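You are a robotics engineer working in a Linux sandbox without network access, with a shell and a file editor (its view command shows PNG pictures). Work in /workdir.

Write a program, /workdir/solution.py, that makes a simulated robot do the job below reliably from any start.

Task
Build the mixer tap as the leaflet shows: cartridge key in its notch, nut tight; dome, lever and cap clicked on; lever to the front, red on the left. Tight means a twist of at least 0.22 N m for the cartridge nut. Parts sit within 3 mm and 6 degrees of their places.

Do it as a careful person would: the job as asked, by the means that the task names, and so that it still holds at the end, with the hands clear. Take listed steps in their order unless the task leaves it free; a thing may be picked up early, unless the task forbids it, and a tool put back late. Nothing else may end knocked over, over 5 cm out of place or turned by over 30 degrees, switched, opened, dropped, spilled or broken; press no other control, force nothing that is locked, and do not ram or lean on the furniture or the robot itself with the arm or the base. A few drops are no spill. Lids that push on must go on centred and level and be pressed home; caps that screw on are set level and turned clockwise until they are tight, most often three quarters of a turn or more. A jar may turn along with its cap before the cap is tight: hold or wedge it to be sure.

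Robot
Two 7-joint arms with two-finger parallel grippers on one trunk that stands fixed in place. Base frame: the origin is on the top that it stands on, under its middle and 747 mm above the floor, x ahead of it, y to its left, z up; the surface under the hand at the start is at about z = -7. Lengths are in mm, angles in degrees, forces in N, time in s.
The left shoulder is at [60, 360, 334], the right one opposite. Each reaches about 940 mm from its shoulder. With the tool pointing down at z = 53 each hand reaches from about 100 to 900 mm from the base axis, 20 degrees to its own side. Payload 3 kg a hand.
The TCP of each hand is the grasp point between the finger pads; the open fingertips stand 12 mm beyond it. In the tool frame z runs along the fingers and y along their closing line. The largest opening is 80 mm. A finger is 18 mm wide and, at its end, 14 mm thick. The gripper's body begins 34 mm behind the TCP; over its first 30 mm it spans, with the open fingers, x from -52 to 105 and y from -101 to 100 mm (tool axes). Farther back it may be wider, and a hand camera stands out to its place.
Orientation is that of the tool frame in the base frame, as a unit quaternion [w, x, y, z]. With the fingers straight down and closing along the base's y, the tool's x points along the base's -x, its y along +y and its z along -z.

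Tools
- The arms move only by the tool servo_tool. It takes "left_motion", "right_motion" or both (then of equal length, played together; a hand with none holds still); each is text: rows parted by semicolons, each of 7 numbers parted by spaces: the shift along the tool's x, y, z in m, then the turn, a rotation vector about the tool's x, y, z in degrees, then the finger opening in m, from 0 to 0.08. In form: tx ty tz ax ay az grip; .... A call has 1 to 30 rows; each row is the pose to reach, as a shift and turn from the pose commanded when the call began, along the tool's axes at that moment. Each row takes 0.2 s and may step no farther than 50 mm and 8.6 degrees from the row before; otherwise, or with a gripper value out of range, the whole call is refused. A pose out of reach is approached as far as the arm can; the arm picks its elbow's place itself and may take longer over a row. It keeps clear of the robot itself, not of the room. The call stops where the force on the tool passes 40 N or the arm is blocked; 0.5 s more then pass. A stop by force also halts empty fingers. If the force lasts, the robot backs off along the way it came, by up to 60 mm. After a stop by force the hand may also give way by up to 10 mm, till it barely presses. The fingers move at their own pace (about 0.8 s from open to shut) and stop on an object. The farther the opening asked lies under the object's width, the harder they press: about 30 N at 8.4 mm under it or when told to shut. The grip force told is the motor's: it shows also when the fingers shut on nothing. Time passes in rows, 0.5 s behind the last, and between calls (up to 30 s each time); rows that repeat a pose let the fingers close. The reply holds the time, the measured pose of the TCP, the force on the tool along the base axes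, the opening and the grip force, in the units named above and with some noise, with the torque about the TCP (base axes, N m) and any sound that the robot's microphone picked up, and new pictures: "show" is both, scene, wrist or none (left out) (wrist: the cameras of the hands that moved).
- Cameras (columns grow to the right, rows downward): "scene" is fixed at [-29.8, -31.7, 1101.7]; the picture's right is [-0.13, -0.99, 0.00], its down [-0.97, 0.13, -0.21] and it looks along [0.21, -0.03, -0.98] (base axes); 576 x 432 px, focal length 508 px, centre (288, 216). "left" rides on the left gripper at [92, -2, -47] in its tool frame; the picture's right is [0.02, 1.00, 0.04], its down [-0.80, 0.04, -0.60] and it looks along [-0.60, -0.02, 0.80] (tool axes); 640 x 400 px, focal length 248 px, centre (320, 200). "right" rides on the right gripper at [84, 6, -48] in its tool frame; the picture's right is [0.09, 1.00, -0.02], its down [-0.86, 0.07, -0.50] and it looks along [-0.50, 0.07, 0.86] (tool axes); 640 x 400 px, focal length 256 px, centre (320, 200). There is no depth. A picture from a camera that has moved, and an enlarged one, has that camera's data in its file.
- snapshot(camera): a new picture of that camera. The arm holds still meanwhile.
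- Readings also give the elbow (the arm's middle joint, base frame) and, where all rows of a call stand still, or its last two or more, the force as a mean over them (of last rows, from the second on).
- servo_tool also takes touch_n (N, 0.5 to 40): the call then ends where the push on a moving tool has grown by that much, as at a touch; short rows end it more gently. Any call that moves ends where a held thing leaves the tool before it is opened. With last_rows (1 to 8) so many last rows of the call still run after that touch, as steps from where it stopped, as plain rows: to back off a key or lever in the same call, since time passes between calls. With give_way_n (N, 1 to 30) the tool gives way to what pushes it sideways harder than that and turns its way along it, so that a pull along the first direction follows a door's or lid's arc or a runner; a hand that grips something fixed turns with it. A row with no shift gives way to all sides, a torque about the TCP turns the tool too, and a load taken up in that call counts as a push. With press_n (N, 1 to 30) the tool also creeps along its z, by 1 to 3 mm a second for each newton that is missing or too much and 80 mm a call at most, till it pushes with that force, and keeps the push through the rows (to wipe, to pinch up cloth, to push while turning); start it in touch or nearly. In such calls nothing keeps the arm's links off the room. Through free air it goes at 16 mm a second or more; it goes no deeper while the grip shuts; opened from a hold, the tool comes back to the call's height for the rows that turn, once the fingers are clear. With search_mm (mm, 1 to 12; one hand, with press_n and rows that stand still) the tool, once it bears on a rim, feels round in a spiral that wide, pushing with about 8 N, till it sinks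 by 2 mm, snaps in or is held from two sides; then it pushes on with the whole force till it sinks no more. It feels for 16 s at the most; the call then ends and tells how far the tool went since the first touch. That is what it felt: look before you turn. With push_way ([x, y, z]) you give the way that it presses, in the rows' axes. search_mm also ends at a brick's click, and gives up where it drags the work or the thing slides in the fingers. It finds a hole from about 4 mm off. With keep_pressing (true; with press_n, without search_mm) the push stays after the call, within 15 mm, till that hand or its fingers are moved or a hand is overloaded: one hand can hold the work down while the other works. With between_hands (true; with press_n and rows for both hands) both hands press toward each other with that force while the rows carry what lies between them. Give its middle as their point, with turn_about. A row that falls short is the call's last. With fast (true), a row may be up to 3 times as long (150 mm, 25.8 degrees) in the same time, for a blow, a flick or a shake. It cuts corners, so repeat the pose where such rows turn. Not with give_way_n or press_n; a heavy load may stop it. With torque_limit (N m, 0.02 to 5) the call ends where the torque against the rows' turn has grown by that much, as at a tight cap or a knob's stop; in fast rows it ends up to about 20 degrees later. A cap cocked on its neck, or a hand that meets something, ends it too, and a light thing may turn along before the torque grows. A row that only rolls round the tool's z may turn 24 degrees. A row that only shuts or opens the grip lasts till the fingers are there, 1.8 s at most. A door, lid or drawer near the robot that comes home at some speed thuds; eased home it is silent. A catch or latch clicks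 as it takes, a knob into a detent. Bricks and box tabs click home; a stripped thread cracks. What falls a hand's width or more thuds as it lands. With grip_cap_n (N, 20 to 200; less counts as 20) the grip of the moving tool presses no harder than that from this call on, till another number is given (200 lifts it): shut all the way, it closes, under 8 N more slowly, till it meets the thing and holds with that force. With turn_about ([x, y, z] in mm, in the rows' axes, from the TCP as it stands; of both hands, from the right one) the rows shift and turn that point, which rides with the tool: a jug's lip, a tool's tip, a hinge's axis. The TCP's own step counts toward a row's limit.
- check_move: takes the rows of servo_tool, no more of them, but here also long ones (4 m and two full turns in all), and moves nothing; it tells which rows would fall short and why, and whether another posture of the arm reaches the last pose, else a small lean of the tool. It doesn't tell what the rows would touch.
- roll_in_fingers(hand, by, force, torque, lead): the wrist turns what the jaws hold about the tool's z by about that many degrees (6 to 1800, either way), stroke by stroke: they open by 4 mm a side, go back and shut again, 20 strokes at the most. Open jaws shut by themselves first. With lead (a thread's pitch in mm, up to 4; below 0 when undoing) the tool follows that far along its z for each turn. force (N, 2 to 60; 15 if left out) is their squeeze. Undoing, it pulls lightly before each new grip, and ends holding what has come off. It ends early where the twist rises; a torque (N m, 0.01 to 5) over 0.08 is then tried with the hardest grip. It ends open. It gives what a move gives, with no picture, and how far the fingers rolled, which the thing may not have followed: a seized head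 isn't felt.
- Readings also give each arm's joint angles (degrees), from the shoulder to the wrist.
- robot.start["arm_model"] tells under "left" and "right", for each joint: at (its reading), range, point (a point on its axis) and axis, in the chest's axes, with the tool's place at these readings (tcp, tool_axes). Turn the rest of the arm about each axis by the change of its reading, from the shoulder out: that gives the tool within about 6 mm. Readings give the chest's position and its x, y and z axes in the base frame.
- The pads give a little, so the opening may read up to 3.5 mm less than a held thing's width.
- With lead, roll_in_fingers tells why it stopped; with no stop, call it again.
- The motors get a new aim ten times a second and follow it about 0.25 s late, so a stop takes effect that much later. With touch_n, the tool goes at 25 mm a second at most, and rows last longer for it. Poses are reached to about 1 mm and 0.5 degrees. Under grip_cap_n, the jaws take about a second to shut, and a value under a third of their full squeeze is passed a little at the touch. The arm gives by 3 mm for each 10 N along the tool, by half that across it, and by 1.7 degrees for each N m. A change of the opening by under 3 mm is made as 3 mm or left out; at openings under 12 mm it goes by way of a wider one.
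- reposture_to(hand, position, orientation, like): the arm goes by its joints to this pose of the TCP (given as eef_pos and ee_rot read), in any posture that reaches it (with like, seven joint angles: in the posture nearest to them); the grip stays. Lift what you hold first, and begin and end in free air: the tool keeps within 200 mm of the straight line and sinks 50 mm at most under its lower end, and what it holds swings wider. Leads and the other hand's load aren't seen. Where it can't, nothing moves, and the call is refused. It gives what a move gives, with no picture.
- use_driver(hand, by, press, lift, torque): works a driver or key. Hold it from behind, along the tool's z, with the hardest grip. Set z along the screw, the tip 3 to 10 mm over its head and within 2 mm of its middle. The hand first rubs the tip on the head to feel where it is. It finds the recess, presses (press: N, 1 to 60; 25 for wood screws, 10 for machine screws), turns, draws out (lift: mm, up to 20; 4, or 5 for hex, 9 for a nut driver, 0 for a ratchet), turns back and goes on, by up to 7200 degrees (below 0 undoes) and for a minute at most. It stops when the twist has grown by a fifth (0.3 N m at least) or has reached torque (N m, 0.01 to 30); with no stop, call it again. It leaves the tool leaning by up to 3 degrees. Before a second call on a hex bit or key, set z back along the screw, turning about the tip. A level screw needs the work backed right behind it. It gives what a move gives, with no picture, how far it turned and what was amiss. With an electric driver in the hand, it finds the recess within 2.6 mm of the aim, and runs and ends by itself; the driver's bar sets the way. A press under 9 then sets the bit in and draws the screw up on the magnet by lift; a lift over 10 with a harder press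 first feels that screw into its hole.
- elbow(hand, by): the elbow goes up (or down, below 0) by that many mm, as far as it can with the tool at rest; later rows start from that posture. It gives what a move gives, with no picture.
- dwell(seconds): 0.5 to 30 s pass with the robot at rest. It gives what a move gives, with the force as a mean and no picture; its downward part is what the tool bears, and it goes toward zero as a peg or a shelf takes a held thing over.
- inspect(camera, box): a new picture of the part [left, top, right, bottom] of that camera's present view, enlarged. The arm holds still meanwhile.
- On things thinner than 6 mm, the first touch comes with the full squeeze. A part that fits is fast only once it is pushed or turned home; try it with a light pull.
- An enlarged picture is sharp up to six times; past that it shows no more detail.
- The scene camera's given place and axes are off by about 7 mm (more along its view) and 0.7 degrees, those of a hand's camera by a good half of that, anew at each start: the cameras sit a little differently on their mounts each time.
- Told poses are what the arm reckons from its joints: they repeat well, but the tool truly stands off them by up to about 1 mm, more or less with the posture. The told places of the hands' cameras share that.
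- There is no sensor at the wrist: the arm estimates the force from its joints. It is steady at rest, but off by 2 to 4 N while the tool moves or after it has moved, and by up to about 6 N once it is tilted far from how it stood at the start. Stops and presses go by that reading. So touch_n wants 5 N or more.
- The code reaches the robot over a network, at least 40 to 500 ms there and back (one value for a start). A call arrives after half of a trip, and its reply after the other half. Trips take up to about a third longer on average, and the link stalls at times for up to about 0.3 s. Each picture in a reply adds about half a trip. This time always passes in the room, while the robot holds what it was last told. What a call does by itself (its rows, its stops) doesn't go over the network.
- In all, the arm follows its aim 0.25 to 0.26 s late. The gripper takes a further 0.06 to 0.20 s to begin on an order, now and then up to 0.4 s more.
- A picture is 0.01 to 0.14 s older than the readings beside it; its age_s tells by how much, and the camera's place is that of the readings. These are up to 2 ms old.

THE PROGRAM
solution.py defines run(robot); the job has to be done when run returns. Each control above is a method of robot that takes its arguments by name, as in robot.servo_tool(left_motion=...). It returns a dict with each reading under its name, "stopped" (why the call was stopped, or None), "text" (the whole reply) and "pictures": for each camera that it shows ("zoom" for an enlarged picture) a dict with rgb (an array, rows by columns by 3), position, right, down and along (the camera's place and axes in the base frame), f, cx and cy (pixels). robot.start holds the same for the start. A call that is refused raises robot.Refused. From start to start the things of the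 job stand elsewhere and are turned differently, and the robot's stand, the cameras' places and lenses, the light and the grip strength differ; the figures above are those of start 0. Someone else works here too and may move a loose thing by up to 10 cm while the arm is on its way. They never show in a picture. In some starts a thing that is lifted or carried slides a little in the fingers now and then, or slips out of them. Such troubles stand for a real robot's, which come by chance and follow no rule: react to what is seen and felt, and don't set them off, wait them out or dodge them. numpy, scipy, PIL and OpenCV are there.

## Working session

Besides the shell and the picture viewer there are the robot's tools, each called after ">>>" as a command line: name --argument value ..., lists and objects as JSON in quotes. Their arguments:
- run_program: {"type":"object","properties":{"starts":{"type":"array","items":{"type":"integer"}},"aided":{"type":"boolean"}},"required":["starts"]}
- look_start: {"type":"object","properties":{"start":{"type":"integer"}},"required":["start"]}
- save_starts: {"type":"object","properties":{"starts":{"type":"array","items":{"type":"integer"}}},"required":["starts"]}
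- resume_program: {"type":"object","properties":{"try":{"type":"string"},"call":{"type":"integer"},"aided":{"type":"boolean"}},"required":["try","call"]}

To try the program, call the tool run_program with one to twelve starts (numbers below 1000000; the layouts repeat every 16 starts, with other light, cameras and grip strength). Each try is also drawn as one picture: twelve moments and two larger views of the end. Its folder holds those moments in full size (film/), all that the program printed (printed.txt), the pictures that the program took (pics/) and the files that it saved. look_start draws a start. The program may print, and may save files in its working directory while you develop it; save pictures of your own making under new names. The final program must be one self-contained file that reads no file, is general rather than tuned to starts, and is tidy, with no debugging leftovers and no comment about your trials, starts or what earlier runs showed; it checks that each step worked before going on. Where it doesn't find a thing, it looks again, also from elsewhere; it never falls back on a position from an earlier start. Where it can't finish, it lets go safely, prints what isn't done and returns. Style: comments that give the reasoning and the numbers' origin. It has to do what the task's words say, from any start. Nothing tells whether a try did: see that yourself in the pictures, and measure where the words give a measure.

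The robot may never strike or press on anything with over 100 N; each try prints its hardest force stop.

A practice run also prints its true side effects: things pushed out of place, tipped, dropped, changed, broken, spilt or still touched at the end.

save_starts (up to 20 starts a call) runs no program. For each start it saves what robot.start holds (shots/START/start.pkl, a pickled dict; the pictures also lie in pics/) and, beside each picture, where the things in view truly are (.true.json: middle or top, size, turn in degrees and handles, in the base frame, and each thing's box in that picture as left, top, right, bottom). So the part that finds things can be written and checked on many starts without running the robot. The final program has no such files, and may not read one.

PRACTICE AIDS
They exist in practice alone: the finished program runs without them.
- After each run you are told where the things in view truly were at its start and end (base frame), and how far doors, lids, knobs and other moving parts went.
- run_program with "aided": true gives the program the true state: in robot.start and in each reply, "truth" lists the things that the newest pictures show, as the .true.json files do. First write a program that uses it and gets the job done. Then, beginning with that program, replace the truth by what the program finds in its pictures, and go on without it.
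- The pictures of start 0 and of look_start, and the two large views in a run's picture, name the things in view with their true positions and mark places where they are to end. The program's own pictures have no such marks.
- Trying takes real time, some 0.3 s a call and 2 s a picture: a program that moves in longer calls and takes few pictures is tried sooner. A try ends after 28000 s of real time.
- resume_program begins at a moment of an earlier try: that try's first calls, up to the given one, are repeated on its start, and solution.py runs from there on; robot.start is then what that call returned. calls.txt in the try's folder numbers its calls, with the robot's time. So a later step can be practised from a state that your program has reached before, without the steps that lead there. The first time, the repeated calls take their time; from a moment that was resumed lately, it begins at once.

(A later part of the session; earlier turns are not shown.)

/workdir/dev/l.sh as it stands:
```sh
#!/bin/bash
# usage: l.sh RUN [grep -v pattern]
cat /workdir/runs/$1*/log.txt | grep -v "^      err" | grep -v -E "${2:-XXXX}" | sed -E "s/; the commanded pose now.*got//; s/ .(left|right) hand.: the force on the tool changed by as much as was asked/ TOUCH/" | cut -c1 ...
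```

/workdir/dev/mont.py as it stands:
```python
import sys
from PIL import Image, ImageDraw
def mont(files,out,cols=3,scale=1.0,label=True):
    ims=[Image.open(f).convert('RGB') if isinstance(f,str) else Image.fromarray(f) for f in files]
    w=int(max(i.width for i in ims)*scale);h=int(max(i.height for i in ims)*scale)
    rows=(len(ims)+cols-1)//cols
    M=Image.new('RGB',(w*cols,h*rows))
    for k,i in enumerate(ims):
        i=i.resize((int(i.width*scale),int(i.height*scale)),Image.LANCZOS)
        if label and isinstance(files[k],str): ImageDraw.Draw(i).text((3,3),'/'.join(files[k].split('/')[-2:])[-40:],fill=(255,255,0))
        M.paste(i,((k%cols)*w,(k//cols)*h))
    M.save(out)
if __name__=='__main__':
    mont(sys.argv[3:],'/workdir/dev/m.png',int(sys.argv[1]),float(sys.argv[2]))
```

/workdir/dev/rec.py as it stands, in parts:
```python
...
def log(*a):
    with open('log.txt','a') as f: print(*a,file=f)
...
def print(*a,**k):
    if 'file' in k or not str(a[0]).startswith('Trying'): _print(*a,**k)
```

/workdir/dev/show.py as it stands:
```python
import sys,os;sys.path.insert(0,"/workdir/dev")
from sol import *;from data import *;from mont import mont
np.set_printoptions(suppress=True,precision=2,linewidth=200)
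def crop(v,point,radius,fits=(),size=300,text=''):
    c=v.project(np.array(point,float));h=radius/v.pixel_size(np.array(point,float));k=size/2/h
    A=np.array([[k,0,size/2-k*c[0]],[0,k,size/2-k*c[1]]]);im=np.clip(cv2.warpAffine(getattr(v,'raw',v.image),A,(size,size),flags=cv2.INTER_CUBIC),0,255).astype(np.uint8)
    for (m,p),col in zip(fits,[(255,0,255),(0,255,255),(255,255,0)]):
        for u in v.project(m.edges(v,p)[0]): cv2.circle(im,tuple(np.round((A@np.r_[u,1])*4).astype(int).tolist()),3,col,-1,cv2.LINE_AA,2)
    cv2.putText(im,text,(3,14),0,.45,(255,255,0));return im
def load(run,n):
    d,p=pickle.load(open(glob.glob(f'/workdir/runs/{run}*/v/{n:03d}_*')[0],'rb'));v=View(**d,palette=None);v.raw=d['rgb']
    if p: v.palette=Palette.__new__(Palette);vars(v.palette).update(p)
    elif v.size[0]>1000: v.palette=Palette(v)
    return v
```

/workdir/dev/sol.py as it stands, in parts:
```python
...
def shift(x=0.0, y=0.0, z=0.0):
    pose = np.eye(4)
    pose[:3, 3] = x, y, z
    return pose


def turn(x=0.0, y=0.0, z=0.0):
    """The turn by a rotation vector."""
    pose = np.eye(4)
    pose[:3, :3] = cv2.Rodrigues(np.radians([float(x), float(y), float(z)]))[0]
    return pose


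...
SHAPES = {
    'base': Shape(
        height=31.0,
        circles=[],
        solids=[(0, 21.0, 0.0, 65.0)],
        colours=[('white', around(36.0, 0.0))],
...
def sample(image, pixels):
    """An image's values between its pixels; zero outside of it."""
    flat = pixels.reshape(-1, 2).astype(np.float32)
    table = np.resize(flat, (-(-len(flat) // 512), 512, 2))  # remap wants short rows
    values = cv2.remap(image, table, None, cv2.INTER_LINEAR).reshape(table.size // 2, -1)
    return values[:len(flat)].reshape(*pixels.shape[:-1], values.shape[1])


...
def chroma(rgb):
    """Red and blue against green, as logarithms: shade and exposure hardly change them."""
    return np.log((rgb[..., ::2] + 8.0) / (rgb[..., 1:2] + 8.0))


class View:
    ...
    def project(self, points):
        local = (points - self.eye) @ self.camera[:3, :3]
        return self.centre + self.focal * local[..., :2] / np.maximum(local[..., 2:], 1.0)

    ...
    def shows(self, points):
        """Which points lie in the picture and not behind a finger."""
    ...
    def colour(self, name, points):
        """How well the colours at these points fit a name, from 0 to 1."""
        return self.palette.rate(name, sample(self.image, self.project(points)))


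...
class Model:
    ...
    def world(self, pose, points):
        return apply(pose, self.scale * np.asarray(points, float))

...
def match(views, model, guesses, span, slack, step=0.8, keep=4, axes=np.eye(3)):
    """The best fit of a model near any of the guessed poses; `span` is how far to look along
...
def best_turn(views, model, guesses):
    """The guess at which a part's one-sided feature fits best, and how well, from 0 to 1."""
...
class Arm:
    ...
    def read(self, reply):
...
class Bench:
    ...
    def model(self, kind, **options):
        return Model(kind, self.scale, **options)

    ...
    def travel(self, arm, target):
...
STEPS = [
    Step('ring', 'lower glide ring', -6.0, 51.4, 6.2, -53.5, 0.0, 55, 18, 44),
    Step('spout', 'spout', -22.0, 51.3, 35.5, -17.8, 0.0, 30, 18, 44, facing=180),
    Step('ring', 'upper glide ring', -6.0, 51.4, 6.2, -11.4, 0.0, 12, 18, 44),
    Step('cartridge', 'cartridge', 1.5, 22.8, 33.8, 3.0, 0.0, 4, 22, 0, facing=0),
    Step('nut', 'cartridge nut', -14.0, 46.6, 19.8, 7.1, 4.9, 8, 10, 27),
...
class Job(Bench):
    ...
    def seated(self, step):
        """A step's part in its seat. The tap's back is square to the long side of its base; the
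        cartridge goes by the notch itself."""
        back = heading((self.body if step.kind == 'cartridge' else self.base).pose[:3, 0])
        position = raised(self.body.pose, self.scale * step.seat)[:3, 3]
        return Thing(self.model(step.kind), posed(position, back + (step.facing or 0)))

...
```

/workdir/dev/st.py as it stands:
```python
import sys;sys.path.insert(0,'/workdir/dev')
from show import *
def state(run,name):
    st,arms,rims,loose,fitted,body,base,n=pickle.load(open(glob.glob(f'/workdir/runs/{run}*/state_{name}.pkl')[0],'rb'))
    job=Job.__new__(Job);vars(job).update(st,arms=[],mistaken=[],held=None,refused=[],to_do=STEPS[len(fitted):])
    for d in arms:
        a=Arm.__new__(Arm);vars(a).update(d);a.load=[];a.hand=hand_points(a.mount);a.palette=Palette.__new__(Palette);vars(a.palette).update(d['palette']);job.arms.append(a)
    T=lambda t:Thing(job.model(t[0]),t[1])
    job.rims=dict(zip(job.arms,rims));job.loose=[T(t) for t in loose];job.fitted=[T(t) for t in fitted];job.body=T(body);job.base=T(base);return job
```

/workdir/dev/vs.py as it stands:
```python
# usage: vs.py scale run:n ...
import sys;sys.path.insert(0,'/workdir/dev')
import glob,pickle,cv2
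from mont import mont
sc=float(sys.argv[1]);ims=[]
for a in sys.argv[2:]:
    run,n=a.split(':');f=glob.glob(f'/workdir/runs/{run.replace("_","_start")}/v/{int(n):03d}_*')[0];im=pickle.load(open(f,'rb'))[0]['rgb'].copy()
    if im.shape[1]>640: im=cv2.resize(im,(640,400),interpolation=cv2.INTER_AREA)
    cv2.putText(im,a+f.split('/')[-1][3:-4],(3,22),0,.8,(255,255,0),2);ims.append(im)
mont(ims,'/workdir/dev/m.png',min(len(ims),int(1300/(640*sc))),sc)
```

View /workdir/dev/m.png

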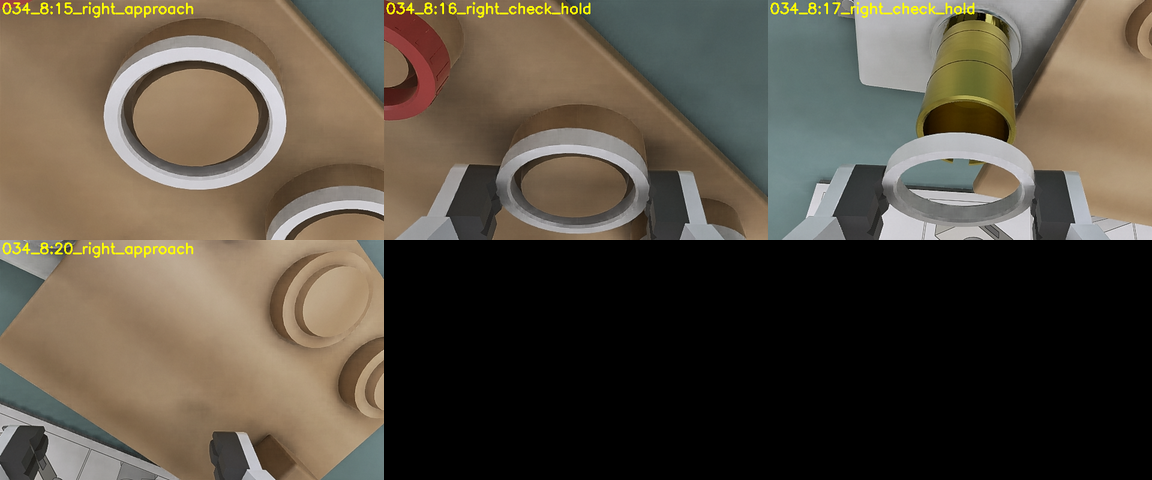

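```bash
cd /workdir && grep -n "Step('ring\|Step('stop" bak/src_032/7_job.py; for s in 0 10 11 15; do echo == $s; W=150 dev/l.sh 034_start$s "^ #|   view|FIND|  err|LOWER|STATE|^PRESS|^TAP" | grep -B3 -A1 TROUBLE | cut -c1-130; done
```

```text
26:    Step('ring', 'lower glide ring', -5.4, 51.4, 6.2, -53.5, 0.0, 55, 18, 44),
28:    Step('ring', 'upper glide ring', -5.4, 51.4, 6.2, -11.4, 0.0, 12, 18, 44),
31:    Step('stop', 'heat stop ring', -7.0, 32.6, 23.6, 14.7, 0.0, 6, 18, 25),
== 0
SETDOWN nut [410.1 79.5 14.8|y45.1 l0.2]
REFUSED red and blue cap 1
LOCATE cap v21 [223.5 -201.5 4.9|y-90.0 l0.0] -> [225.2 -201.5 7.0|y-91.2 l1.9] 0.58 True
TROUBLE no hand gets at the red and blue cap
REFUSED red and blue cap 1
--
LOCATE cap v25 [224.3 -201.5 6.3|y-91.6 l1.2] -> [222.8 -200.7 5.1|y-91.3 l0.4] 0.88 True
PLAN left 109 [217.3 -200.6 11.1|y-1.3 l9.7] rel [0.0 -5.5 6.0|y90.1 l10.0] 
HOLD cap v26 [ 0.4  0.3 -0. ] [ 0.   0.6 -0.1] 0.9 w 15.2
TROUBLE the left hand was held up (stopped in row 9 (left hand): the held thing left the tool)
LOCATE lever v29 [237.2 -548.3 18.5|y-104.6 l0.0] -> [235.9 -548.1 18.5|y-104.2 l1.1] 0.73 True
--
HOLD stop v51 [0. 0. 0.] [ 0.1  0.  -0.1] 0.87 w 29.6
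GAUGE stop v52 [ 0.2 -1.2  0.4] l0.1 y0.0 0.91
LOCATE dome v53 [400.8 -118.5 18.3|y-7.4 l0.0] -> [400.8 -118.5 18.3|y-7.4 l0.0] 0.78 LOST
TROUBLE the dome is not where it was seen
LOCATE dome v56 [400.6 -118.0 18.3|y4.5 l0.0] -> [399.7 -117.8 18.3|y4.5 l0.2] 0.76 True
== 10
LOCATE lever v21 [212.2 71.1 23.8|y-94.6 l0.0] -> [212.0 69.6 24.2|y-94.8 l0.8] 0.59 True
PLAN right 112 [208.3 25.6 23.8|y85.2 l0.8] rel [44.2 0.0 -1.1|y-180.0 l0.0] ASIDE
HOLD lever v21 [-0.3 -0.1  0.6] [ 0.  -0.6 -0.2] 0.59 w 22.8
TROUBLE the lever is not between the fingers
LOCATE lever v24 [212.2 70.8 23.8|y-92.8 l0.0] -> [211.9 70.6 24.1|y-94.5 l0.4] 0.85 True
PLAN left 112 [208.5 26.5 22.8|y-94.5 l0.4] rel [44.2 0.0 -1.1|y0.0 l0.0] ASIDE
HOLD lever v24 [0.  1.4 0.2] [ 0.   0.2 -1.8] 0.85 w 22.8
TROUBLE the lever is not between the fingers
LOCATE lever v27 [211.7 71.0 23.8|y-93.4 l0.0] -> [212.0 70.5 24.1|y-93.6 l0.1] 0.85 True
--
GAUGE cartridge v40 [ 0.4 -0.3  0.5] l0.4 y-0.6 0.89
REFUSED cartridge nut 8
LOCATE nut v41 [50.0 -200.8 15.0|y0.0 l0.0] -> [50.0 -200.8 15.0|y0.0 l0.0] 0.08 LOST
TROUBLE the cartridge nut is not where it was seen
REFUSED cartridge nut 12
--
JIGGLE stop 0.8 H 22.2 [ 0.56 -0.06]
GAUGE stop v52 [ 0.2 -0.3  0.3] l0.2 y0.0 0.87
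LOCATE dome v53 [282.8 -70.0 24.0|y-18.2 l0.0] -> [282.8 -70.0 24.0|y-18.2 l0.0] 0.64 LOST
TROUBLE the dome is not where it was seen
LOCATE dome v56 [282.7 -69.9 24.0|y-2.3 l0.0] -> [282.4 -69.8 23.5|y-2.3 l0.3] 0.67 True
--
HOLD lever v63 [-1.3 -0.   0.7] [-0.7 -3.9  1.6] 0.66 w 44.8
HOLD lever v64 [ 1.2  0.1 -0.2] [-0.1  1.5  1.4] 0.71 w 44.8
GAUGE lever v65 [-0.2 -0.2  1.5] l0.2 y-105.8 0.7
TROUBLE the lever does not sit on the tap as it should
GAUGE lever v66 [-0.4 -0.1  1.7] l0.2 y1.5 0.7
== 11
GAUGE cartridge v33 [0.3 0.6 2. ] l0.4 y-2.1 0.91
GAUGE cartridge v34 [0.3 0.3 1.7] l0.3 y-2.2 0.91
REFUSED cartridge nut 2
TROUBLE the left hand was held up (out of reach)
REFUSED cartridge nut 5
--
GAUGE stop v46 [ 0.6 -1.1 -1.2] l0.9 y-0.0 0.88
REFUSED dome 15
LOCATE dome v47 [283.1 420.3 34.1|y6.8 l0.0] -> [283.1 420.3 34.1|y6.8 l0.0] 0.49 LOST
TROUBLE the dome is not where it was seen
LOCATE dome v50 [424.9 71.0 34.2|y0.7 l0.0] -> [428.5 71.1 24.1|y0.7 l0.6] 0.76 True
== 15
GAUGE ring v18 [-0.1  0.1 -0.1] l0.4 y0.0 0.69
LOCATE dome v19 [105.1 11.1 24.4|y12.1 l0.0] -> [105.5 11.0 24.0|y12.1 l0.4] 0.92 True
PLAN left 71 [113.0 8.5 18.6|y161.2 l30.4] rel [6.8 -4.1 -5.4|y149.1 l30.0] 
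TROUBLE the fingers met something on their way to the dome
TROUBLE the spout is not in sight
LOCATE dome v24 [83.9 -41.9 24.4|y-21.2 l0.0] -> [83.2 -41.5 24.1|y-21.2 l0.2] 0.75 True
PLAN left 129 [89.8 -46.0 18.7|y146.2 l30.2] rel [7.8 -1.7 -5.4|y167.4 l30.0] 
HOLD dome v25 [1.3 0.3 0. ] [-0.3 -5.7  0.6] 0.44 w 50.5
TROUBLE the dome does not sit well in the fingers
REFUSED spout 4
--
LOCATE lever v54 [321.1 118.0 24.2|y61.9 l0.0] -> [320.6 116.8 23.7|y63.9 l1.1] 0.7 True
PLAN left 34 [320.4 116.9 14.0|y-153.8 l1.1] rel [0.0 0.0 -9.7|y142.3 l0.0] 
HOLD lever v55 [-0.5  0.4 -7.9] [ 0.2 24.6 -0.4] 0.33 w 44.1
TROUBLE the lever does not sit well in the fingers
LOCATE lever v58 [322.5 116.1 24.2|y64.6 l0.0] -> [321.2 116.4 24.2|y65.1 l0.6] 0.66 True
```

```bash
cd /workdir && grep -v "  err" runs/034_start2/log.txt | sed -n '/^HOLD cap/,/^STATE 1/p' | cut -c1-250 | head -70
```

```text
HOLD cap v23 [1.1 0.3 0.1] [ 0.1 -0.5 -0.1] 0.73 w 15.4
 #128 s l 5  [271.5,-60.6,30.4] w15.4 F[0,0,0] T[0.01,0.08,-0.15] q[100,29,-33,143,-26,7,100] 
 #129 check_move l 13   every row is in reach
 #130 check_move l 12   every row is in reach
 #131 s l 15  [366.2,79.6,96.6] w15.4 F[0,-1,1] T[0.07,0.05,-0.15] q[73,14,-43,156,-66,-14,58] 
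 #132 s l 15  [389.7,278.5,96.6] w15.4 F[0,-1,1] T[0.17,0.05,-0.12] q[-8,22,3,136,-147,-33,42] 
 #133 s l 14  [383.0,302.0,94.8] w15.4 F[1,-2,2] T[0.17,0.12,-0.18] q[-25,25,21,133,-164,-33,48] left hand out of reach, approached as far as the arm can: row 3 (row 3: joint 5, 6 at its end (1 is at the shoulder); short by 12.0 mm and 4.0 degrees)
 #134 s l 18  [378.3,307.4,94.0] w15.4 F[0,0,1] T[0.16,-0.04,0.04] q[-26,25,21,134,-165,-32,46] left hand out of reach, approached as far as the arm can: row 1 (row 1: joint 5, 6 at its end (1 is at the shoulder); short by 15.0 mm and 6.0 degrees)
TROUBLE the left hand was held up (out of reach)
 #135 check_move l 9   left hand would fall short: row 2, 3, 4, 5, 6, 7, 8, 9 (row 2: joint 5, 6 at its end (1 is at the shoulder); short by 23.0 mm and 6.0 degrees; another posture of the arm reaches the last pose)
 #136 check_move l 9   left hand would fall short: row 2, 3, 4, 5, 6, 7, 8, 9 (row 2: joint 5, 6 at its end (1 is at the shoulder); short by 23.0 mm and 6.0 degrees; another posture of the arm reaches the last pose)
 #137 check_move l 9   left hand would fall short: row 2, 3, 4, 5, 6, 7, 8 (row 2: joint 5, 6 at its end (1 is at the shoulder); short by 12.0 mm and 1.0 degrees; another posture of the arm reaches the last pose)
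 #138 check_move l 9   left hand would fall short: row 2, 3, 4, 5, 6, 7, 8 (row 2: joint 5, 6 at its end (1 is at the shoulder); short by 12.0 mm and 1.0 degrees; another posture of the arm reaches the last pose)
 #139 check_move l 10   left hand would fall short: row 3, 4, 5, 6, 7, 8 (row 3: joint 5, 6 at its end (1 is at the shoulder); short by 22.0 mm and 1.0 degrees; another posture of the arm reaches the last pose)
 #140 check_move l 10   left hand would fall short: row 3, 4, 5, 6, 7, 8 (row 3: joint 5, 6 at its end (1 is at the shoulder); short by 22.0 mm and 1.0 degrees; another posture of the arm reaches the last pose)
 #141 check_move l 13   left hand would fall short: row 2, 3, 4, 5, 6, 7, 8, 9, 10, 11, 12, 13 (row 2: joint 5, 6 at its end (1 is at the shoulder); short by 9.0 mm and 3.0 degrees; another posture of the arm reaches the last pose)
 #142 check_move l 13   left hand would fall short: row 2, 3, 4, 5, 6, 7, 8, 9, 10, 11, 12, 13 (row 2: joint 5, 6 at its end (1 is at the shoulder); short by 9.0 mm and 3.0 degrees; another posture of the arm reaches the last pose)
 #143 check_move l 5   every row is in reach
REFUSED table 4
 #144 check_move l 4   every row is in reach
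 #145 s l 6  [372.5,285.6,89.3] w15.4 F[-2,0,2] T[0.04,-0.14,0.0] q[-21,24,18,137,-157,-30,48] 
 #146 s l 7 {'touch_n': 10} [371.4,285.3,56.2] w15.4 F[-1,0,1] T[0.1,0.0,0.0] q[-15,28,9,137,-149,-27,37] 
 #147 s l 20 {'touch_n': 6} [371.1,285.9,10.9] w15.4 F[0,0,1] T[-0.04,0.01,0.01] q[-16,36,10,134,-148,-22,33] stopped in row 20 (left hand): the force on the tool changed by as much as was asked; the commanded pose now lies on the row's line, as far 
 #148 s l 3  [371.2,285.9,10.9] w25.3 F[0,0,1] T[-0.03,0.01,0.0] q[-16,36,10,134,-148,-22,33] 
 #149 s l 3  [371.6,285.4,34.4] w25.3 F[-2,-1,1] T[0.03,-0.2,-0.18] q[-14,32,8,135,-148,-25,34] 
SETDOWN cap [369.4 280.4 4.2|y90.1 l0.4]
 #150 s l 3  [371.6,285.4,34.1] w25.3 F[-2,-1,1] T[0.04,-0.2,-0.18] q[-14,32,8,135,-148,-25,34] 
 #151 s l 6  [371.5,285.6,79.4] w25.3 F[0,0,0] T[-0.04,0.0,-0.16] q[-11,24,6,137,-149,-30,38] 
 #152 check_move l 11   left hand would fall short: row 2, 3, 4, 5, 6, 7, 8, 9, 10, 11 (row 2: joint 5, 6 at its end (1 is at the shoulder); short by 11.0 mm and 0.0 degrees; another posture of the arm reaches the last pose)
 #153 check_move l 11   left hand would fall short: row 2, 3, 4, 5, 6, 7, 8, 9, 10, 11 (row 2: joint 5, 6 at its end (1 is at the shoulder); short by 11.0 mm and 0.0 degrees; another posture of the arm reaches the last pose)
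 #154 check_move l 11   left hand would fall short: row 2, 3, 4, 5, 6, 7, 8, 9, 10, 11 (row 2: joint 5, 6 at its end (1 is at the shoulder); short by 10.0 mm and 0.0 degrees; another posture of the arm reaches the last pose)
 #155 check_move l 9   left hand would fall short: row 3, 4, 5, 6, 7, 8, 9 (row 3: joint 5, 6 at its end (1 is at the shoulder); short by 35.0 mm and 11.0 degrees; another posture of the arm reaches the last pose)
 #156 check_move l 9   left hand would fall short: row 3, 4, 5, 6, 7, 8, 9 (row 3: joint 5, 6 at its end (1 is at the shoulder); short by 33.0 mm and 11.0 degrees; another posture of the arm reaches the last pose)
 #157 check_move l 9   left hand would fall short: row 3, 4, 5, 6, 7, 8, 9 (row 3: joint 5, 6 at its end (1 is at the shoulder); short by 32.0 mm and 10.0 degrees; another posture of the arm reaches the last pose)
 #158 s l 16  [375.1,286.3,115.0] w25.3 F[0,1,1] T[-0.05,-0.02,-0.09] q[-29,21,27,136,-163,-33,55] left hand out of reach, approached as far as the arm can: row 5 (row 5: joint 5, 6 at its end (1 is at the shoulder); short by 11.0 mm and 0.0 degrees)
 #159 s l 20  [374.9,286.1,118.7] w25.3 F[0,0,0] T[0.08,0.17,-0.27] q[-29,20,27,136,-163,-33,55] left hand out of reach, approached as far as the arm can: row 1 (row 1: joint 5, 6 at its end (1 is at the shoulder); short by 23.0 mm and 0.0 degrees)
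TROUBLE the left hand was held up (out of reach)
STATE 1 call 159
```

```bash
cd /workdir
cat > dev/t_press.py <<'E'
import glob,re,sys,numpy as np
for f in sorted(glob.glob('/workdir/runs/03[24]_start*/log.txt')):
    L=open(f).read().split('\n');out=[];rim={};k=0
    for i,l in enumerate(L):
        if l.startswith('TAP'):
            s=float(l.split()[1]);v=[float(x) for x in re.search(r'\[(.*?)\]',l).group(1).split()];rim['lr'[k%2]]=v[2];k+=1
        if l.startswith('PRESS'):
            p=[x for x in L[i-12:i] if "'touch_n': 32" in x]
            g=[x for x in L[i:i+30] if x.startswith('GAUGE')]
            if p and g and '[' in g[0]:
                side=p[-1].split()[2];z=float(re.search(r'\[(.*?)\]',p[-1]).group(1).split(',')[2]);kind=g[0].split()[1]
                dz=float(re.search(r'\[(.*?)\]',g[0]).group(1).split()[2]);F=re.search(r'F\[(.*?)\]',p[-1]).group(1).split(',')[2]
                seat=dict(dome=16.6,lever=45.8,cap=53.2)[kind]
                out.append('%s %s %.1f (g%.1f F%s)'%(kind,side,z-12-rim[side]-s*seat,dz,F))
    print(f.split('/')[3],'%.3f'%s,'l-r %.1f'%(rim['l']-rim['r']),' | '.join(out))
E
python3 dev/t_press.py; grep -h "^GAUGE" runs/03[24]*/log.txt | grep -v False | sed 's/\[ */[/' | awk '{k=$2; gsub(/[\[\]]/,"",$6); a[k]=a[k]" "$6} END{for(k in a) print k,a[k]}'
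```

```text
032_start0 0.941 l-r 0.2 
032_start10 1.005 l-r -0.2 
032_start15 0.990 l-r -0.6 
032_start2 0.956 l-r 0.2 dome l 0.9 (g-0.0 F3) | lever l 0.5 (g0.1 F3)
032_start3 0.994 l-r 1.0 lever l 1.0 (g0.6 F3) | cap r 0.8 (g0.9 F1)
032_start4 0.947 l-r 0.9 dome r 1.2 (g0.4 F3) | lever r 1.0 (g0.4 F2) | cap r 0.5 (g0.6 F2)
032_start5 0.985 l-r 0.0 dome l 0.2 (g0.3 F2) | lever l 0.4 (g0.2 F2) | cap l -0.2 (g-0.2 F4)
032_start6 0.953 l-r 0.2 dome r 1.0 (g0.5 F1) | lever l 0.3 (g0.0 F2) | cap l -0.1 (g-0.3 F2)
034_start0 0.940 l-r 0.3 dome l 1.2 (g0.4 F1) | lever l 0.8 (g0.6 F0) | cap l 0.9 (g0.7 F2)
034_start10 1.004 l-r 0.3 dome r 1.4 (g0.6 F2) | lever l 0.8 (g0.4 F2) | cap l 0.3 (g0.3 F2)
034_start11 0.983 l-r -1.2 dome r 2.1 (g1.7 F2) | lever l 0.8 (g0.7 F0) | cap l 0.4 (g0.6 F1)
034_start12 0.939 l-r 0.3 dome l 0.5 (g0.2 F0) | lever l 0.4 (g0.5 F4) | cap l 0.0 (g-0.0 F2)
034_start15 0.987 l-r -0.3 dome l 0.8 (g0.3 F3) | lever r 0.6 (g0.4 F2) | cap l 0.0 (g0.1 F3)
034_start2 0.957 l-r -0.1 
034_start8 0.969 l-r -0.3 
034_start9 0.976 l-r -0.6 dome r 1.3 (g0.5 F1) | lever l 0.8 (g0.7 F1) | cap l 0.8 (g0.3 F1)
cap  2.5 0.9 1.6 0.6 1.2 -0.2 1. -0.3 2. 0.7 1.8 0.3 1.8 0.6 1.2 -0. 1.3 0.1 1.1 0.3
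nut  6.4 1. 3.6 -0.3 4.4 0.2 5.9 0.4 4. -0. 4.1 -0. 4.8 -0. 3.6 0.3 5.8 0.4 4.4 0.3 4.2 0.2 4.2 0.2 5.3 0.3
cartridge  1.1 -0.2 0.5 0.9 0.2 0.5 0.3 0.1 0.5 2. 1.7 2.1 0.7 0.3 0.5
ring  -0.6 0.7 -0.4 -0. -0.1 0.1 -0.3 0.6 0.1 0.4 -0.1 0.5 0.2 0.7 -0. 0.7 0.6 0.3 -2.3 -0.6 0.5 0.7 -0.1 0.6 0.1 0.4 -0.4 0.5
spout  0.7 0.2 1. 0.9 1.1 0.7 1.1 1.3 1. -0.5 1.1 0.8 1.2
lever  1.3 0.1 1.6 0.6 1.6 0.4 1.6 0.2 1.2 0. 1.6 0.6 1.5 1.7 0.4 1.8 0.7 1.6 0.5 1.6 0.4 1.8 0.7
dome  0.2 1. -0. 0.9 1.7 0.4 1.5 0.3 1.6 0.5 1.7 0.4 1.9 0.6 2.8 1.7 1.4 0.2 1.7 0.3 1.8 0.5
stop  -0.1 0.1 0.3 0.5 0.2 0.5 -0.2 0.4 0.3 -1.2 0.7 0.6 0.4
```

```bash
cd /workdir && python3 dev/vs.py 0.5 034_2:19 034_0:21 034_0:53 034_10:53 034_10:65 034_15:19 034_15:25 034_15:55 034_11:33
```

```text
(no output)
```

View /workdir/dev/m.png

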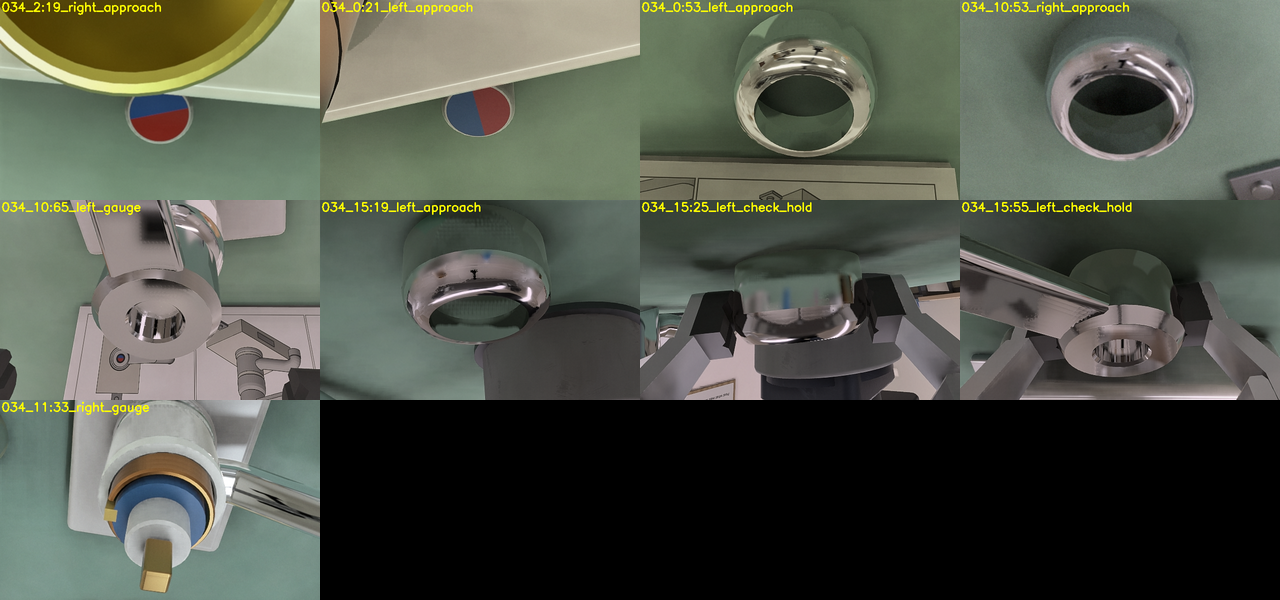

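```bash
cd /workdir && grep -v "  err" runs/034_start15/log.txt | sed -n '/^LOCATE dome v19/,/^TROUBLE/p' | cut -c1-230; echo; grep -v "  err" runs/034_start11/log.txt | grep -B9 -A8 "^TROUBLE the left" | cut -c1-250; grep "^TAP" runs/034_start11/log.txt;  grep -v "  err" runs/034_start11/log.txt | grep -B2 "^GAUGE\|view 1[234] " | grep -v "view\|^--" | cut -c1-120
```

```text
LOCATE dome v19 [105.1 11.1 24.4|y12.1 l0.0] -> [105.5 11.0 24.0|y12.1 l0.4] 0.92 True
 #144 check_move l 8   every row is in reach
PLAN left 71 [113.0 8.5 18.6|y161.2 l30.4] rel [6.8 -4.1 -5.4|y149.1 l30.0] 
 #145 s l 3  [112.3,9.0,78.9] w62.1 F[4,-1,2] T[-0.07,0.05,0.03] q[60,10,13,151,33,43,-155] 
 #146 s l 8 {'touch_n': 8} [113.4,8.0,43.8] w62.1 F[2,0,2] T[-0.15,0.0,-0.09] q[60,17,13,149,34,38,-157] 
 #147 s l 9 {'touch_n': 8} [113.4,7.7,39.0] w62.1 F[2,-1,3] T[-0.14,-0.02,-0.08] q[60,18,14,149,34,38,-157] stopped in row 4 (left hand): the force on the tool changed by as much as was asked; the commanded pose now lies on the ro
TROUBLE the fingers met something on their way to the dome

 #209 check_move l 19   left hand would fall short: row 12 (row 12: the arm would meet the robot's body; short by 20.0 mm and 8.0 degrees; another posture of the arm reaches the last pose)
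 #210 check_move l 19   every row is in reach
REFUSED cartridge nut 2
 #211 check_move l 13   every row is in reach
 #212 s l 17  [419.7,427.7,291.4] w80.0 F[1,1,1] T[-0.34,0.17,-0.02] q[33,-44,-45,156,-29,57,-37] 
 #213 s l 17  [419.1,138.2,212.5] w80.0 F[-1,1,1] T[-0.28,-0.05,-0.09] q[92,-22,-66,149,-13,43,-88] 
 #214 s l 17  [235.1,-49.3,143.0] w80.0 F[1,0,-1] T[-0.2,0.14,-0.04] q[164,-35,-103,138,-30,50,-112] 
 #215 s l 16  [199.2,-63.6,132.6] w80.0 F[0,1,0] T[-0.2,0.08,0.0] q[164,-88,-91,132,-72,88,-91] left hand out of reach, approached as far as the arm can: row 3 (row 3: joint 1 at its end (1 is at the shoulder); short by 9.0 mm and 2.0 degrees)
 #216 s l 11  [198.1,-63.6,132.6] w80.0 F[0,1,0] T[-0.16,0.1,-0.02] q[164,-89,-91,132,-72,89,-91] left hand out of reach, approached as far as the arm can: row 1 (row 1: joint 1 at its end (1 is at the shoulder); short by 25.0 mm and 6.0 degrees)
TROUBLE the left hand was held up (out of reach)
 #217 s l 3  [198.1,-63.6,132.6] w80.0 F[0,1,0] T[-0.18,0.11,-0.03] q[164,-89,-91,132,-72,89,-91] 
 #218 s l 6  [198.4,-64.1,178.0] w80.0 F[0,1,0] T[-0.14,-0.01,-0.04] q[163,-80,-87,132,-63,86,-93] 
 #219 check_move l 11   every row is in reach
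 #220 s l 15  [367.5,95.9,296.4] w80.0 F[1,2,0] T[-0.42,-0.03,-0.13] q[115,-72,-66,145,-58,79,-20] 
 #221 s l 15  [420.6,300.6,398.4] w80.0 F[0,2,0] T[-0.24,-0.02,-0.1] q[79,-62,-49,138,-41,92,49] 
 #222 check_move l 5   every row is in reach
 #223 s l 10  [377.0,335.5,396.3] w13.9 F[-1,0,1] T[-0.06,-0.08,-0.11] q[84,-54,-61,126,-21,115,44] 
 #224 check_move r 12   every row is in reach
TAP 0.983 [306.55  62.24  89.54 306.81  62.42  89.54 306.5   62.61  89.54] [306.7 62.4 89.5|y-10.9 l0.0] back -11.7 0.85
TAP 0.983 [307.54  63.09  90.76 307.05  63.18  90.76 307.31  63.73  90.76] [307.3 63.1 90.7|y-9.3 l0.0] back -11.7 0.57
 #51 s r 16  [380.0,-180.1,217.6] w80.0 F[1,-1,-1] T[0.01,0.04,-0.01] q[71,-28,-45,158,-27,46,-76] 
 #52 s r 15  [306.6,62.0,134.0] w80.0 F[0,-1,0] T[0.07,-0.09,-0.16] q[100,13,-39,140,16,31,-156] 
 #55 check_move r 9   every row is in reach
 #56 s r 17  [307.0,62.3,134.6] w80.0 F[1,1,-1] T[-0.28,0.11,-0.1] q[119,19,-57,138,29,34,-65] 
 #59 check_move r 9   every row is in reach
 #60 s r 17  [306.6,62.3,134.3] w80.0 F[2,-1,-1] T[0.01,0.13,-0.18] q[134,34,-71,136,50,44,21] 
 #91 s r 5  [306.9,62.5,121.5] w79.6 F[1,0,-1] T[-0.12,0.18,-0.13] q[34,13,24,139,-11,29,-40] 
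GAUGE ring v18 [ 0.8 -0.6 -2.3] l0.8 y0.0 0.68
 #140 s r 5  [307.3,63.2,120.4] w79.8 F[1,0,-1] T[-0.02,-0.03,-0.21] q[13,18,45,138,-24,31,-92] 
GAUGE spout v25 [-0.3 -1.3 -0.5] l0.9 y0.0 0.88
 #163 s r 7  [307.8,62.5,120.2] w79.6 F[0,0,-1] T[-0.13,-0.02,-0.19] q[8,19,49,138,-28,32,-136] 
GAUGE ring v29 [-0.3 -0.8 -0.6] l1.6 y-0.0 0.83
 #189 s r 5  [306.8,63.9,154.5] w79.6 F[2,-1,-2] T[0.07,-0.02,-0.11] q[-41,-37,102,136,51,48,-62] 
GAUGE cartridge v33 [0.3 0.6 2. ] l0.4 y-2.1 0.91
 #199 s r 5  [306.8,63.8,155.2] w80.0 F[2,-2,-1] T[0.24,0.16,-0.26] q[-41,-36,102,136,50,48,-62] 
GAUGE cartridge v34 [0.3 0.3 1.7] l0.3 y-2.2 0.91
 #321 s l 7  [306.6,62.4,152.4] w80.0 F[0,0,0] T[-0.11,0.02,0.11] q[58,-7,-9,159,-2,28,-136] 
GAUGE nut v41 [ 0.7 -0.2  4.4] l0.1 y0.0 0.91
 #333 s l 5  [307.3,62.4,151.5] w80.0 F[-1,2,-1] T[-0.18,-0.09,0.0] q[29,-7,23,158,6,29,-66] 
GAUGE nut v42 [0.4 0.6 0.3] l0.3 y0.0 0.91
 #365 s r 5  [307.2,62.7,152.9] w80.0 F[1,1,-1] T[-0.27,-0.02,-0.14] q[26,9,33,139,-9,34,-1] 
GAUGE stop v46 [ 0.6 -1.1 -1.2] l0.9 y-0.0 0.88
 #458 s r 5  [307.0,63.6,153.0] w80.0 F[1,0,-3] T[-0.03,0.07,-0.11] q[-40,-42,101,135,56,52,31] 
GAUGE dome v53 [-0.9  0.4  2.8] l0.6 y-0.0 0.78
 #468 s r 5  [307.2,63.8,152.9] w80.0 F[1,0,0] T[-0.08,0.13,-0.13] q[-40,-41,101,135,56,52,31] 
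GAUGE dome v54 [-0.8  0.5  1.7] l0.6 y0.0 0.87
 #500 s l 5  [307.0,62.6,164.7] w80.0 F[0,2,1] T[-0.42,-0.15,0.02] q[10,-12,43,158,16,32,-136] 
GAUGE lever v58 [ 0.7 -0.4  1.8] l0.2 y-0.3 0.83
 #510 s l 5  [306.8,61.7,166.2] w79.6 F[0,0,-1] T[-0.24,0.07,-0.13] q[13,-12,40,158,14,32,-150] 
GAUGE lever v59 [ 0.7 -0.4  0.7] l0.1 y-0.1 0.86
 #536 s l 5  [306.9,62.9,172.3] w80.0 F[0,1,1] T[-0.25,-0.05,0.03] q[34,-11,18,158,6,32,36] 
GAUGE cap v63 [-0.4 -0.2  1.8] l0.3 y-0.6 0.83
 #546 s l 5  [306.6,62.7,173.8] w79.6 F[0,1,-1] T[-0.07,0.0,-0.2] q[34,-11,18,158,6,33,36] 
GAUGE cap v64 [-0.5  0.   0.6] l0.5 y-0.6 0.81
```

```bash
cd /workdir && for s in 0 10 15; do echo == $s; W=150 dev/l.sh 034_start$s "^ #|   view|FIND|  err|LOWER|^PRESS|^TAP" | sed -n '/^STATE r/,/^STATE 1/p' | grep -v "^HOLD"| cut -c1-120; done; grep "^LOCATE cap\|^LOCATE dome" runs/034_start0/log.txt runs/034_start15/log.txt | tail -n 8 | cut -c1-150
```

```text
== 0
STATE r call 90
REFUSED cartridge nut 8
LOCATE nut v19 [88.2 -243.6 9.3|y-0.0 l0.0] -> [88.4 -242.4 9.9|y-0.0 l0.1] 0.84 True
PLAN left 89 [90.6 -234.8 10.7|y-106.3 l29.9] rel [2.2 7.6 0.7|y-106.3 l30.0] 
SETDOWN nut [410.1 79.5 14.8|y45.1 l0.2]
REFUSED red and blue cap 1
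LOCATE cap v21 [223.5 -201.5 4.9|y-90.0 l0.0] -> [225.2 -201.5 7.0|y-91.2 l1.9] 0.58 True
TROUBLE no hand gets at the red and blue cap
REFUSED red and blue cap 1
LOCATE cap v24 [223.4 -201.3 4.9|y-92.7 l0.0] -> [224.3 -201.5 6.3|y-91.6 l1.2] 0.6 True
LOCATE cap v25 [224.3 -201.5 6.3|y-91.6 l1.2] -> [222.8 -200.7 5.1|y-91.3 l0.4] 0.88 True
PLAN left 109 [217.3 -200.6 11.1|y-1.3 l9.7] rel [0.0 -5.5 6.0|y90.1 l10.0] 
TROUBLE the left hand was held up (stopped in row 9 (left hand): the held thing left the tool)
LOCATE lever v29 [237.2 -548.3 18.5|y-104.6 l0.0] -> [235.9 -548.1 18.5|y-104.2 l1.1] 0.73 True
PLAN right 114 [243.0 -544.1 11.9|y28.7 l29.1] rel [-5.4 5.8 -6.8|y132.9 l30.0] 
SETDOWN lever [370.1 280.5 18.7|y44.9 l0.2]
STATE 1 call 267
== 10
STATE r call 111
LOCATE cartridge v19 [195.7 166.6 30.6|y-12.6 l0.0] -> [195.9 166.4 30.9|y-11.3 l0.2] 0.88 True
PLAN right 0 [195.9 166.4 44.4|y-164.8 l0.2] rel [0.0 0.0 13.5|y-153.5 l0.0] 
SETDOWN cartridge [369.6 -199.4 30.3|y-45.1 l0.2]
LOCATE lever v21 [212.2 71.1 23.8|y-94.6 l0.0] -> [212.0 69.6 24.2|y-94.8 l0.8] 0.59 True
PLAN right 112 [208.3 25.6 23.8|y85.2 l0.8] rel [44.2 0.0 -1.1|y-180.0 l0.0] ASIDE
TROUBLE the lever is not between the fingers
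LOCATE lever v24 [212.2 70.8 23.8|y-92.8 l0.0] -> [211.9 70.6 24.1|y-94.5 l0.4] 0.85 True
PLAN left 112 [208.5 26.5 22.8|y-94.5 l0.4] rel [44.2 0.0 -1.1|y0.0 l0.0] ASIDE
TROUBLE the lever is not between the fingers
LOCATE lever v27 [211.7 71.0 23.8|y-93.4 l0.0] -> [212.0 70.5 24.1|y-93.6 l0.1] 0.85 True
PLAN left 128 [209.0 22.4 23.1|y-93.6 l0.1] rel [48.2 0.0 -1.1|y0.0 l0.0] ASIDE
SETDOWN lever [329.6 -360.6 24.1|y134.7 l0.1]
STATE 1 call 219
== 15
STATE r call 131
LOCATE dome v19 [105.1 11.1 24.4|y12.1 l0.0] -> [105.5 11.0 24.0|y12.1 l0.4] 0.92 True
PLAN left 71 [113.0 8.5 18.6|y161.2 l30.4] rel [6.8 -4.1 -5.4|y149.1 l30.0] 
TROUBLE the fingers met something on their way to the dome
TROUBLE the spout is not in sight
LOCATE dome v24 [83.9 -41.9 24.4|y-21.2 l0.0] -> [83.2 -41.5 24.1|y-21.2 l0.2] 0.75 True
PLAN left 129 [89.8 -46.0 18.7|y146.2 l30.2] rel [7.8 -1.7 -5.4|y167.4 l30.0] 
TROUBLE the dome does not sit well in the fingers
STATE 1 call 198
runs/034_start0/log.txt:LOCATE cap v25 [224.3 -201.5 6.3|y-91.6 l1.2] -> [222.8 -200.7 5.1|y-91.3 l0.4] 0.88 True
runs/034_start0/log.txt:LOCATE dome v53 [400.8 -118.5 18.3|y-7.4 l0.0] -> [400.8 -118.5 18.3|y-7.4 l0.0] 0.78 LOST
runs/034_start0/log.txt:LOCATE dome v56 [400.6 -118.0 18.3|y4.5 l0.0] -> [399.7 -117.8 18.3|y4.5 l0.2] 0.76 True
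runs/034_start0/log.txt:LOCATE cap v66 [488.9 207.9 4.9|y-73.8 l0.0] -> [486.8 207.2 5.5|y-64.5 l0.1] 0.89 True
runs/034_start15/log.txt:LOCATE dome v19 [105.1 11.1 24.4|y12.1 l0.0] -> [105.5 11.0 24.0|y12.1 l0.4] 0.92 True
runs/034_start15/log.txt:LOCATE dome v24 [83.9 -41.9 24.4|y-21.2 l0.0] -> [83.2 -41.5 24.1|y-21.2 l0.2] 0.75 True
runs/034_start15/log.txt:LOCATE dome v49 [83.8 -42.2 24.4|y-0.1 l0.0] -> [83.1 -42.1 23.9|y-0.1 l0.2] 0.76 True
runs/034_start15/log.txt:LOCATE cap v63 [177.7 -198.6 10.3|y115.0 l0.0] -> [177.2 -198.2 10.2|y114.7 l0.5] 0.88 True
```

```bash
cd /workdir
cat > dev/t_slides.py <<'E'
import glob,re,sys,numpy as np
for f in sorted(glob.glob('/workdir/runs/%s_start*/log.txt'%sys.argv[1])):
    for l in open(f):
        if l.startswith('HOLD'):
            a,b=[np.array(x.split(),float) for x in re.findall(r'\[(.*?)\]',l)]
            if np.linalg.norm(a)>1.8 or np.linalg.norm(b)>4: print(f.split('/')[3],l.strip()[:100])
        if l.startswith('TROUBLE') and ('left the tool' in l or 'slipped' in l or 'between' in l): print(f.split('/')[3],l.strip()[:100])
E
python3 dev/t_slides.py '03[0-4]'
```

```text
031_start2 HOLD cartridge v52 [-0.7 -0.3  1.7] [-0.1 -2.7 -0.4] 0.72 w 20.5
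032_start0 TROUBLE the right hand was held up (stopped in row 8 (right hand): the held thing left the tool)
032_start10 HOLD dome v69 [-2.6 -0.2  4.9] [-0.5  9.7  0.3] 0.48 w 52.1
032_start2 HOLD cartridge v28 [-0.5 -0.4  1.7] [-0.2 -2.7 -0.4] 0.71 w 20.5
032_start3 HOLD dome v45 [-1.  -0.1 -0.1] [-0.3  7.3  0.5] 0.76 w 51.8
034_start0 HOLD ring v16 [ 4.  -0.1  1.2] [ 0.1 -0.3  0.1] 0.86 w 46.7
034_start0 HOLD nut v20 [ 1.6  0.6 -0.7] [-0.  -1.5  0.1] 0.93 w 42.6
034_start0 TROUBLE the left hand was held up (stopped in row 9 (left hand): the held thing left the tool)
034_start0 HOLD stop v50 [ 1.2  0.2 -0.3] [ 1.  -6.1 -1.1] 0.86 w 29.6
034_start10 TROUBLE the lever is not between the fingers
034_start10 TROUBLE the lever is not between the fingers
034_start10 HOLD lever v63 [-1.3 -0.   0.7] [-0.7 -3.9  1.6] 0.66 w 44.8
034_start12 HOLD dome v46 [-3.2 -0.1  1.5] [ 0.1  8.5 -0.2] 0.72 w 49.0
034_start12 HOLD dome v47 [ 2.5  0.2 -2.8] [ 0.  -1.4 -0.1] 0.72 w 49.0
034_start15 HOLD dome v25 [1.3 0.3 0. ] [-0.3 -5.7  0.6] 0.44 w 50.5
034_start15 HOLD ring v33 [-4.4 -0.1  2.2] [ 0.4  0.3 -0.9] 0.86 w 48.7
034_start15 HOLD lever v55 [-0.5  0.4 -7.9] [ 0.2 24.6 -0.4] 0.33 w 44.1
034_start8 HOLD ring v17 [-0.7  0.1  0.3] [ 0.5  4.7 -0.1] 0.79 w 48.4
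```

```bash
cd /workdir && cp -r src bak/src_034 && cat > dev/t_x.py <<'E'
from st import *
j=state('034_start10/../034_start10',8)
# lever yaw merits on the tap
import re
def merits(view,model,pose):
    return np.array([best_turn([view],model,[pose@turn(z=y)])[1] for y in range(-180,180,2)])
for run,k,n in (('034_start10',8,65),('034_start10',8,66),('034_start11',8,58),('034_start11',8,59)):
    j=state(run+'/../'+run,k);v=load(run+'/../'+run,n);st=STEPS[7];others=[j.body,*j.fitted[:-1]];sc=[(o.model,o.pose) for o in others]
    pose,sh=match([v],j.model('lever',screens=sc,round_only=True),[j.seated(st).pose],(1.6,1.6,2.4),(1,1,3,2,2,0))
    m=merits(v,j.model('lever',screens=sc),pose);print(run,n,'near %.2f at %d, best %.2f at %d'%(m[80:101].max(),2*m[80:101].argmax()-20,m.max(),2*m.argmax()-180), 'white',v.palette.white)
    for name,pts in SHAPES['lever'].marks:
        p=j.model('lever').world(pose,pts);s=v.shows(p);print('   ',s.sum(),(chroma(sample(v.image,v.project(p[s])))-v.palette.white).mean(0),v.colour('grey',p[s]).round(1),v.colour('other',p[s]).round(1))
for run,k,n,pos in (('034_start0',6,53,(399.7,-117.8,18.3)),('034_start0',6,56,(399.7,-117.8,18.3)),('034_start10',6,53,(282.4,-69.8,23.5)),('034_start11',6,47,(283.1,420.3,17)),('034_start15',1,19,(105.5,11,24))):
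    j=state(run+'/../'+run,k);v=load(run+'/../'+run,n);p=j.model('dome').world(shift(*pos),SHAPES['dome'].colours[0][1])
    t=chroma(sample(v.image,v.project(p)))-v.palette.white;print(run,n,np.median(t,0),v.colour('grey',p).mean(),v.colour('other',p).mean(),v.colour('warm',p).mean(),v.palette.green)
E
dev/py dev/t_x.py
```

```text
034_start10 65 near 0.90 at 0, best 0.95 at -106 white [-0.05 -0.1 ]
    3 [0.12 0.09] [1. 1. 1.] [1. 1. 1.]
    3 [0.12 0.08] [1. 1. 1.] [1. 1. 1.]
034_start10 66 near 0.99 at 2, best 0.99 at 2 white [-0.05 -0.1 ]
    4 [0.12 0.08] [1. 1. 1. 1.] [1. 1. 1. 1.]
    4 [0.12 0.07] [1. 1. 1. 1.] [1. 1. 1. 1.]
034_start11 58 near 0.61 at 0, best 0.61 at 0 white [0.03 0.06]
    3 [-0.08 -0.05] [0.5 0.2 0.4] [0.5 0.2 0.4]
    3 [-0.08 -0.09] [0.4 0.4 0.3] [0.4 0.4 0.3]
034_start11 59 near 0.63 at 0, best 0.63 at 0 white [0.03 0.06]
    4 [-0.08 -0.07] [0.5 0.5 0.4 0.2] [0.5 0.5 0.4 0.2]
    4 [-0.08 -0.07] [0.7 0.4 0.3 0.3] [0.7 0.4 0.3 0.3]
034_start0 53 [-0.01 -0.14] 0.9706911 0.9706911 0.083654374 [-0.12 -0.14]
034_start0 56 [ 0.  -0.1] 0.96962535 0.96962535 0.017159741 [-0.12 -0.14]
034_start10 53 [0.06 0.  ] 1.0 1.0 0.0 [-0.15 -0.14]
034_start11 47 [ 0.17 -0.25] 0.15077129 1.0 1.0 [-0.14 -0.08]
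034_start15 19 [ 0.06 -0.03] 1.0 1.0 0.014574282 [-0.19 -0.14]
```

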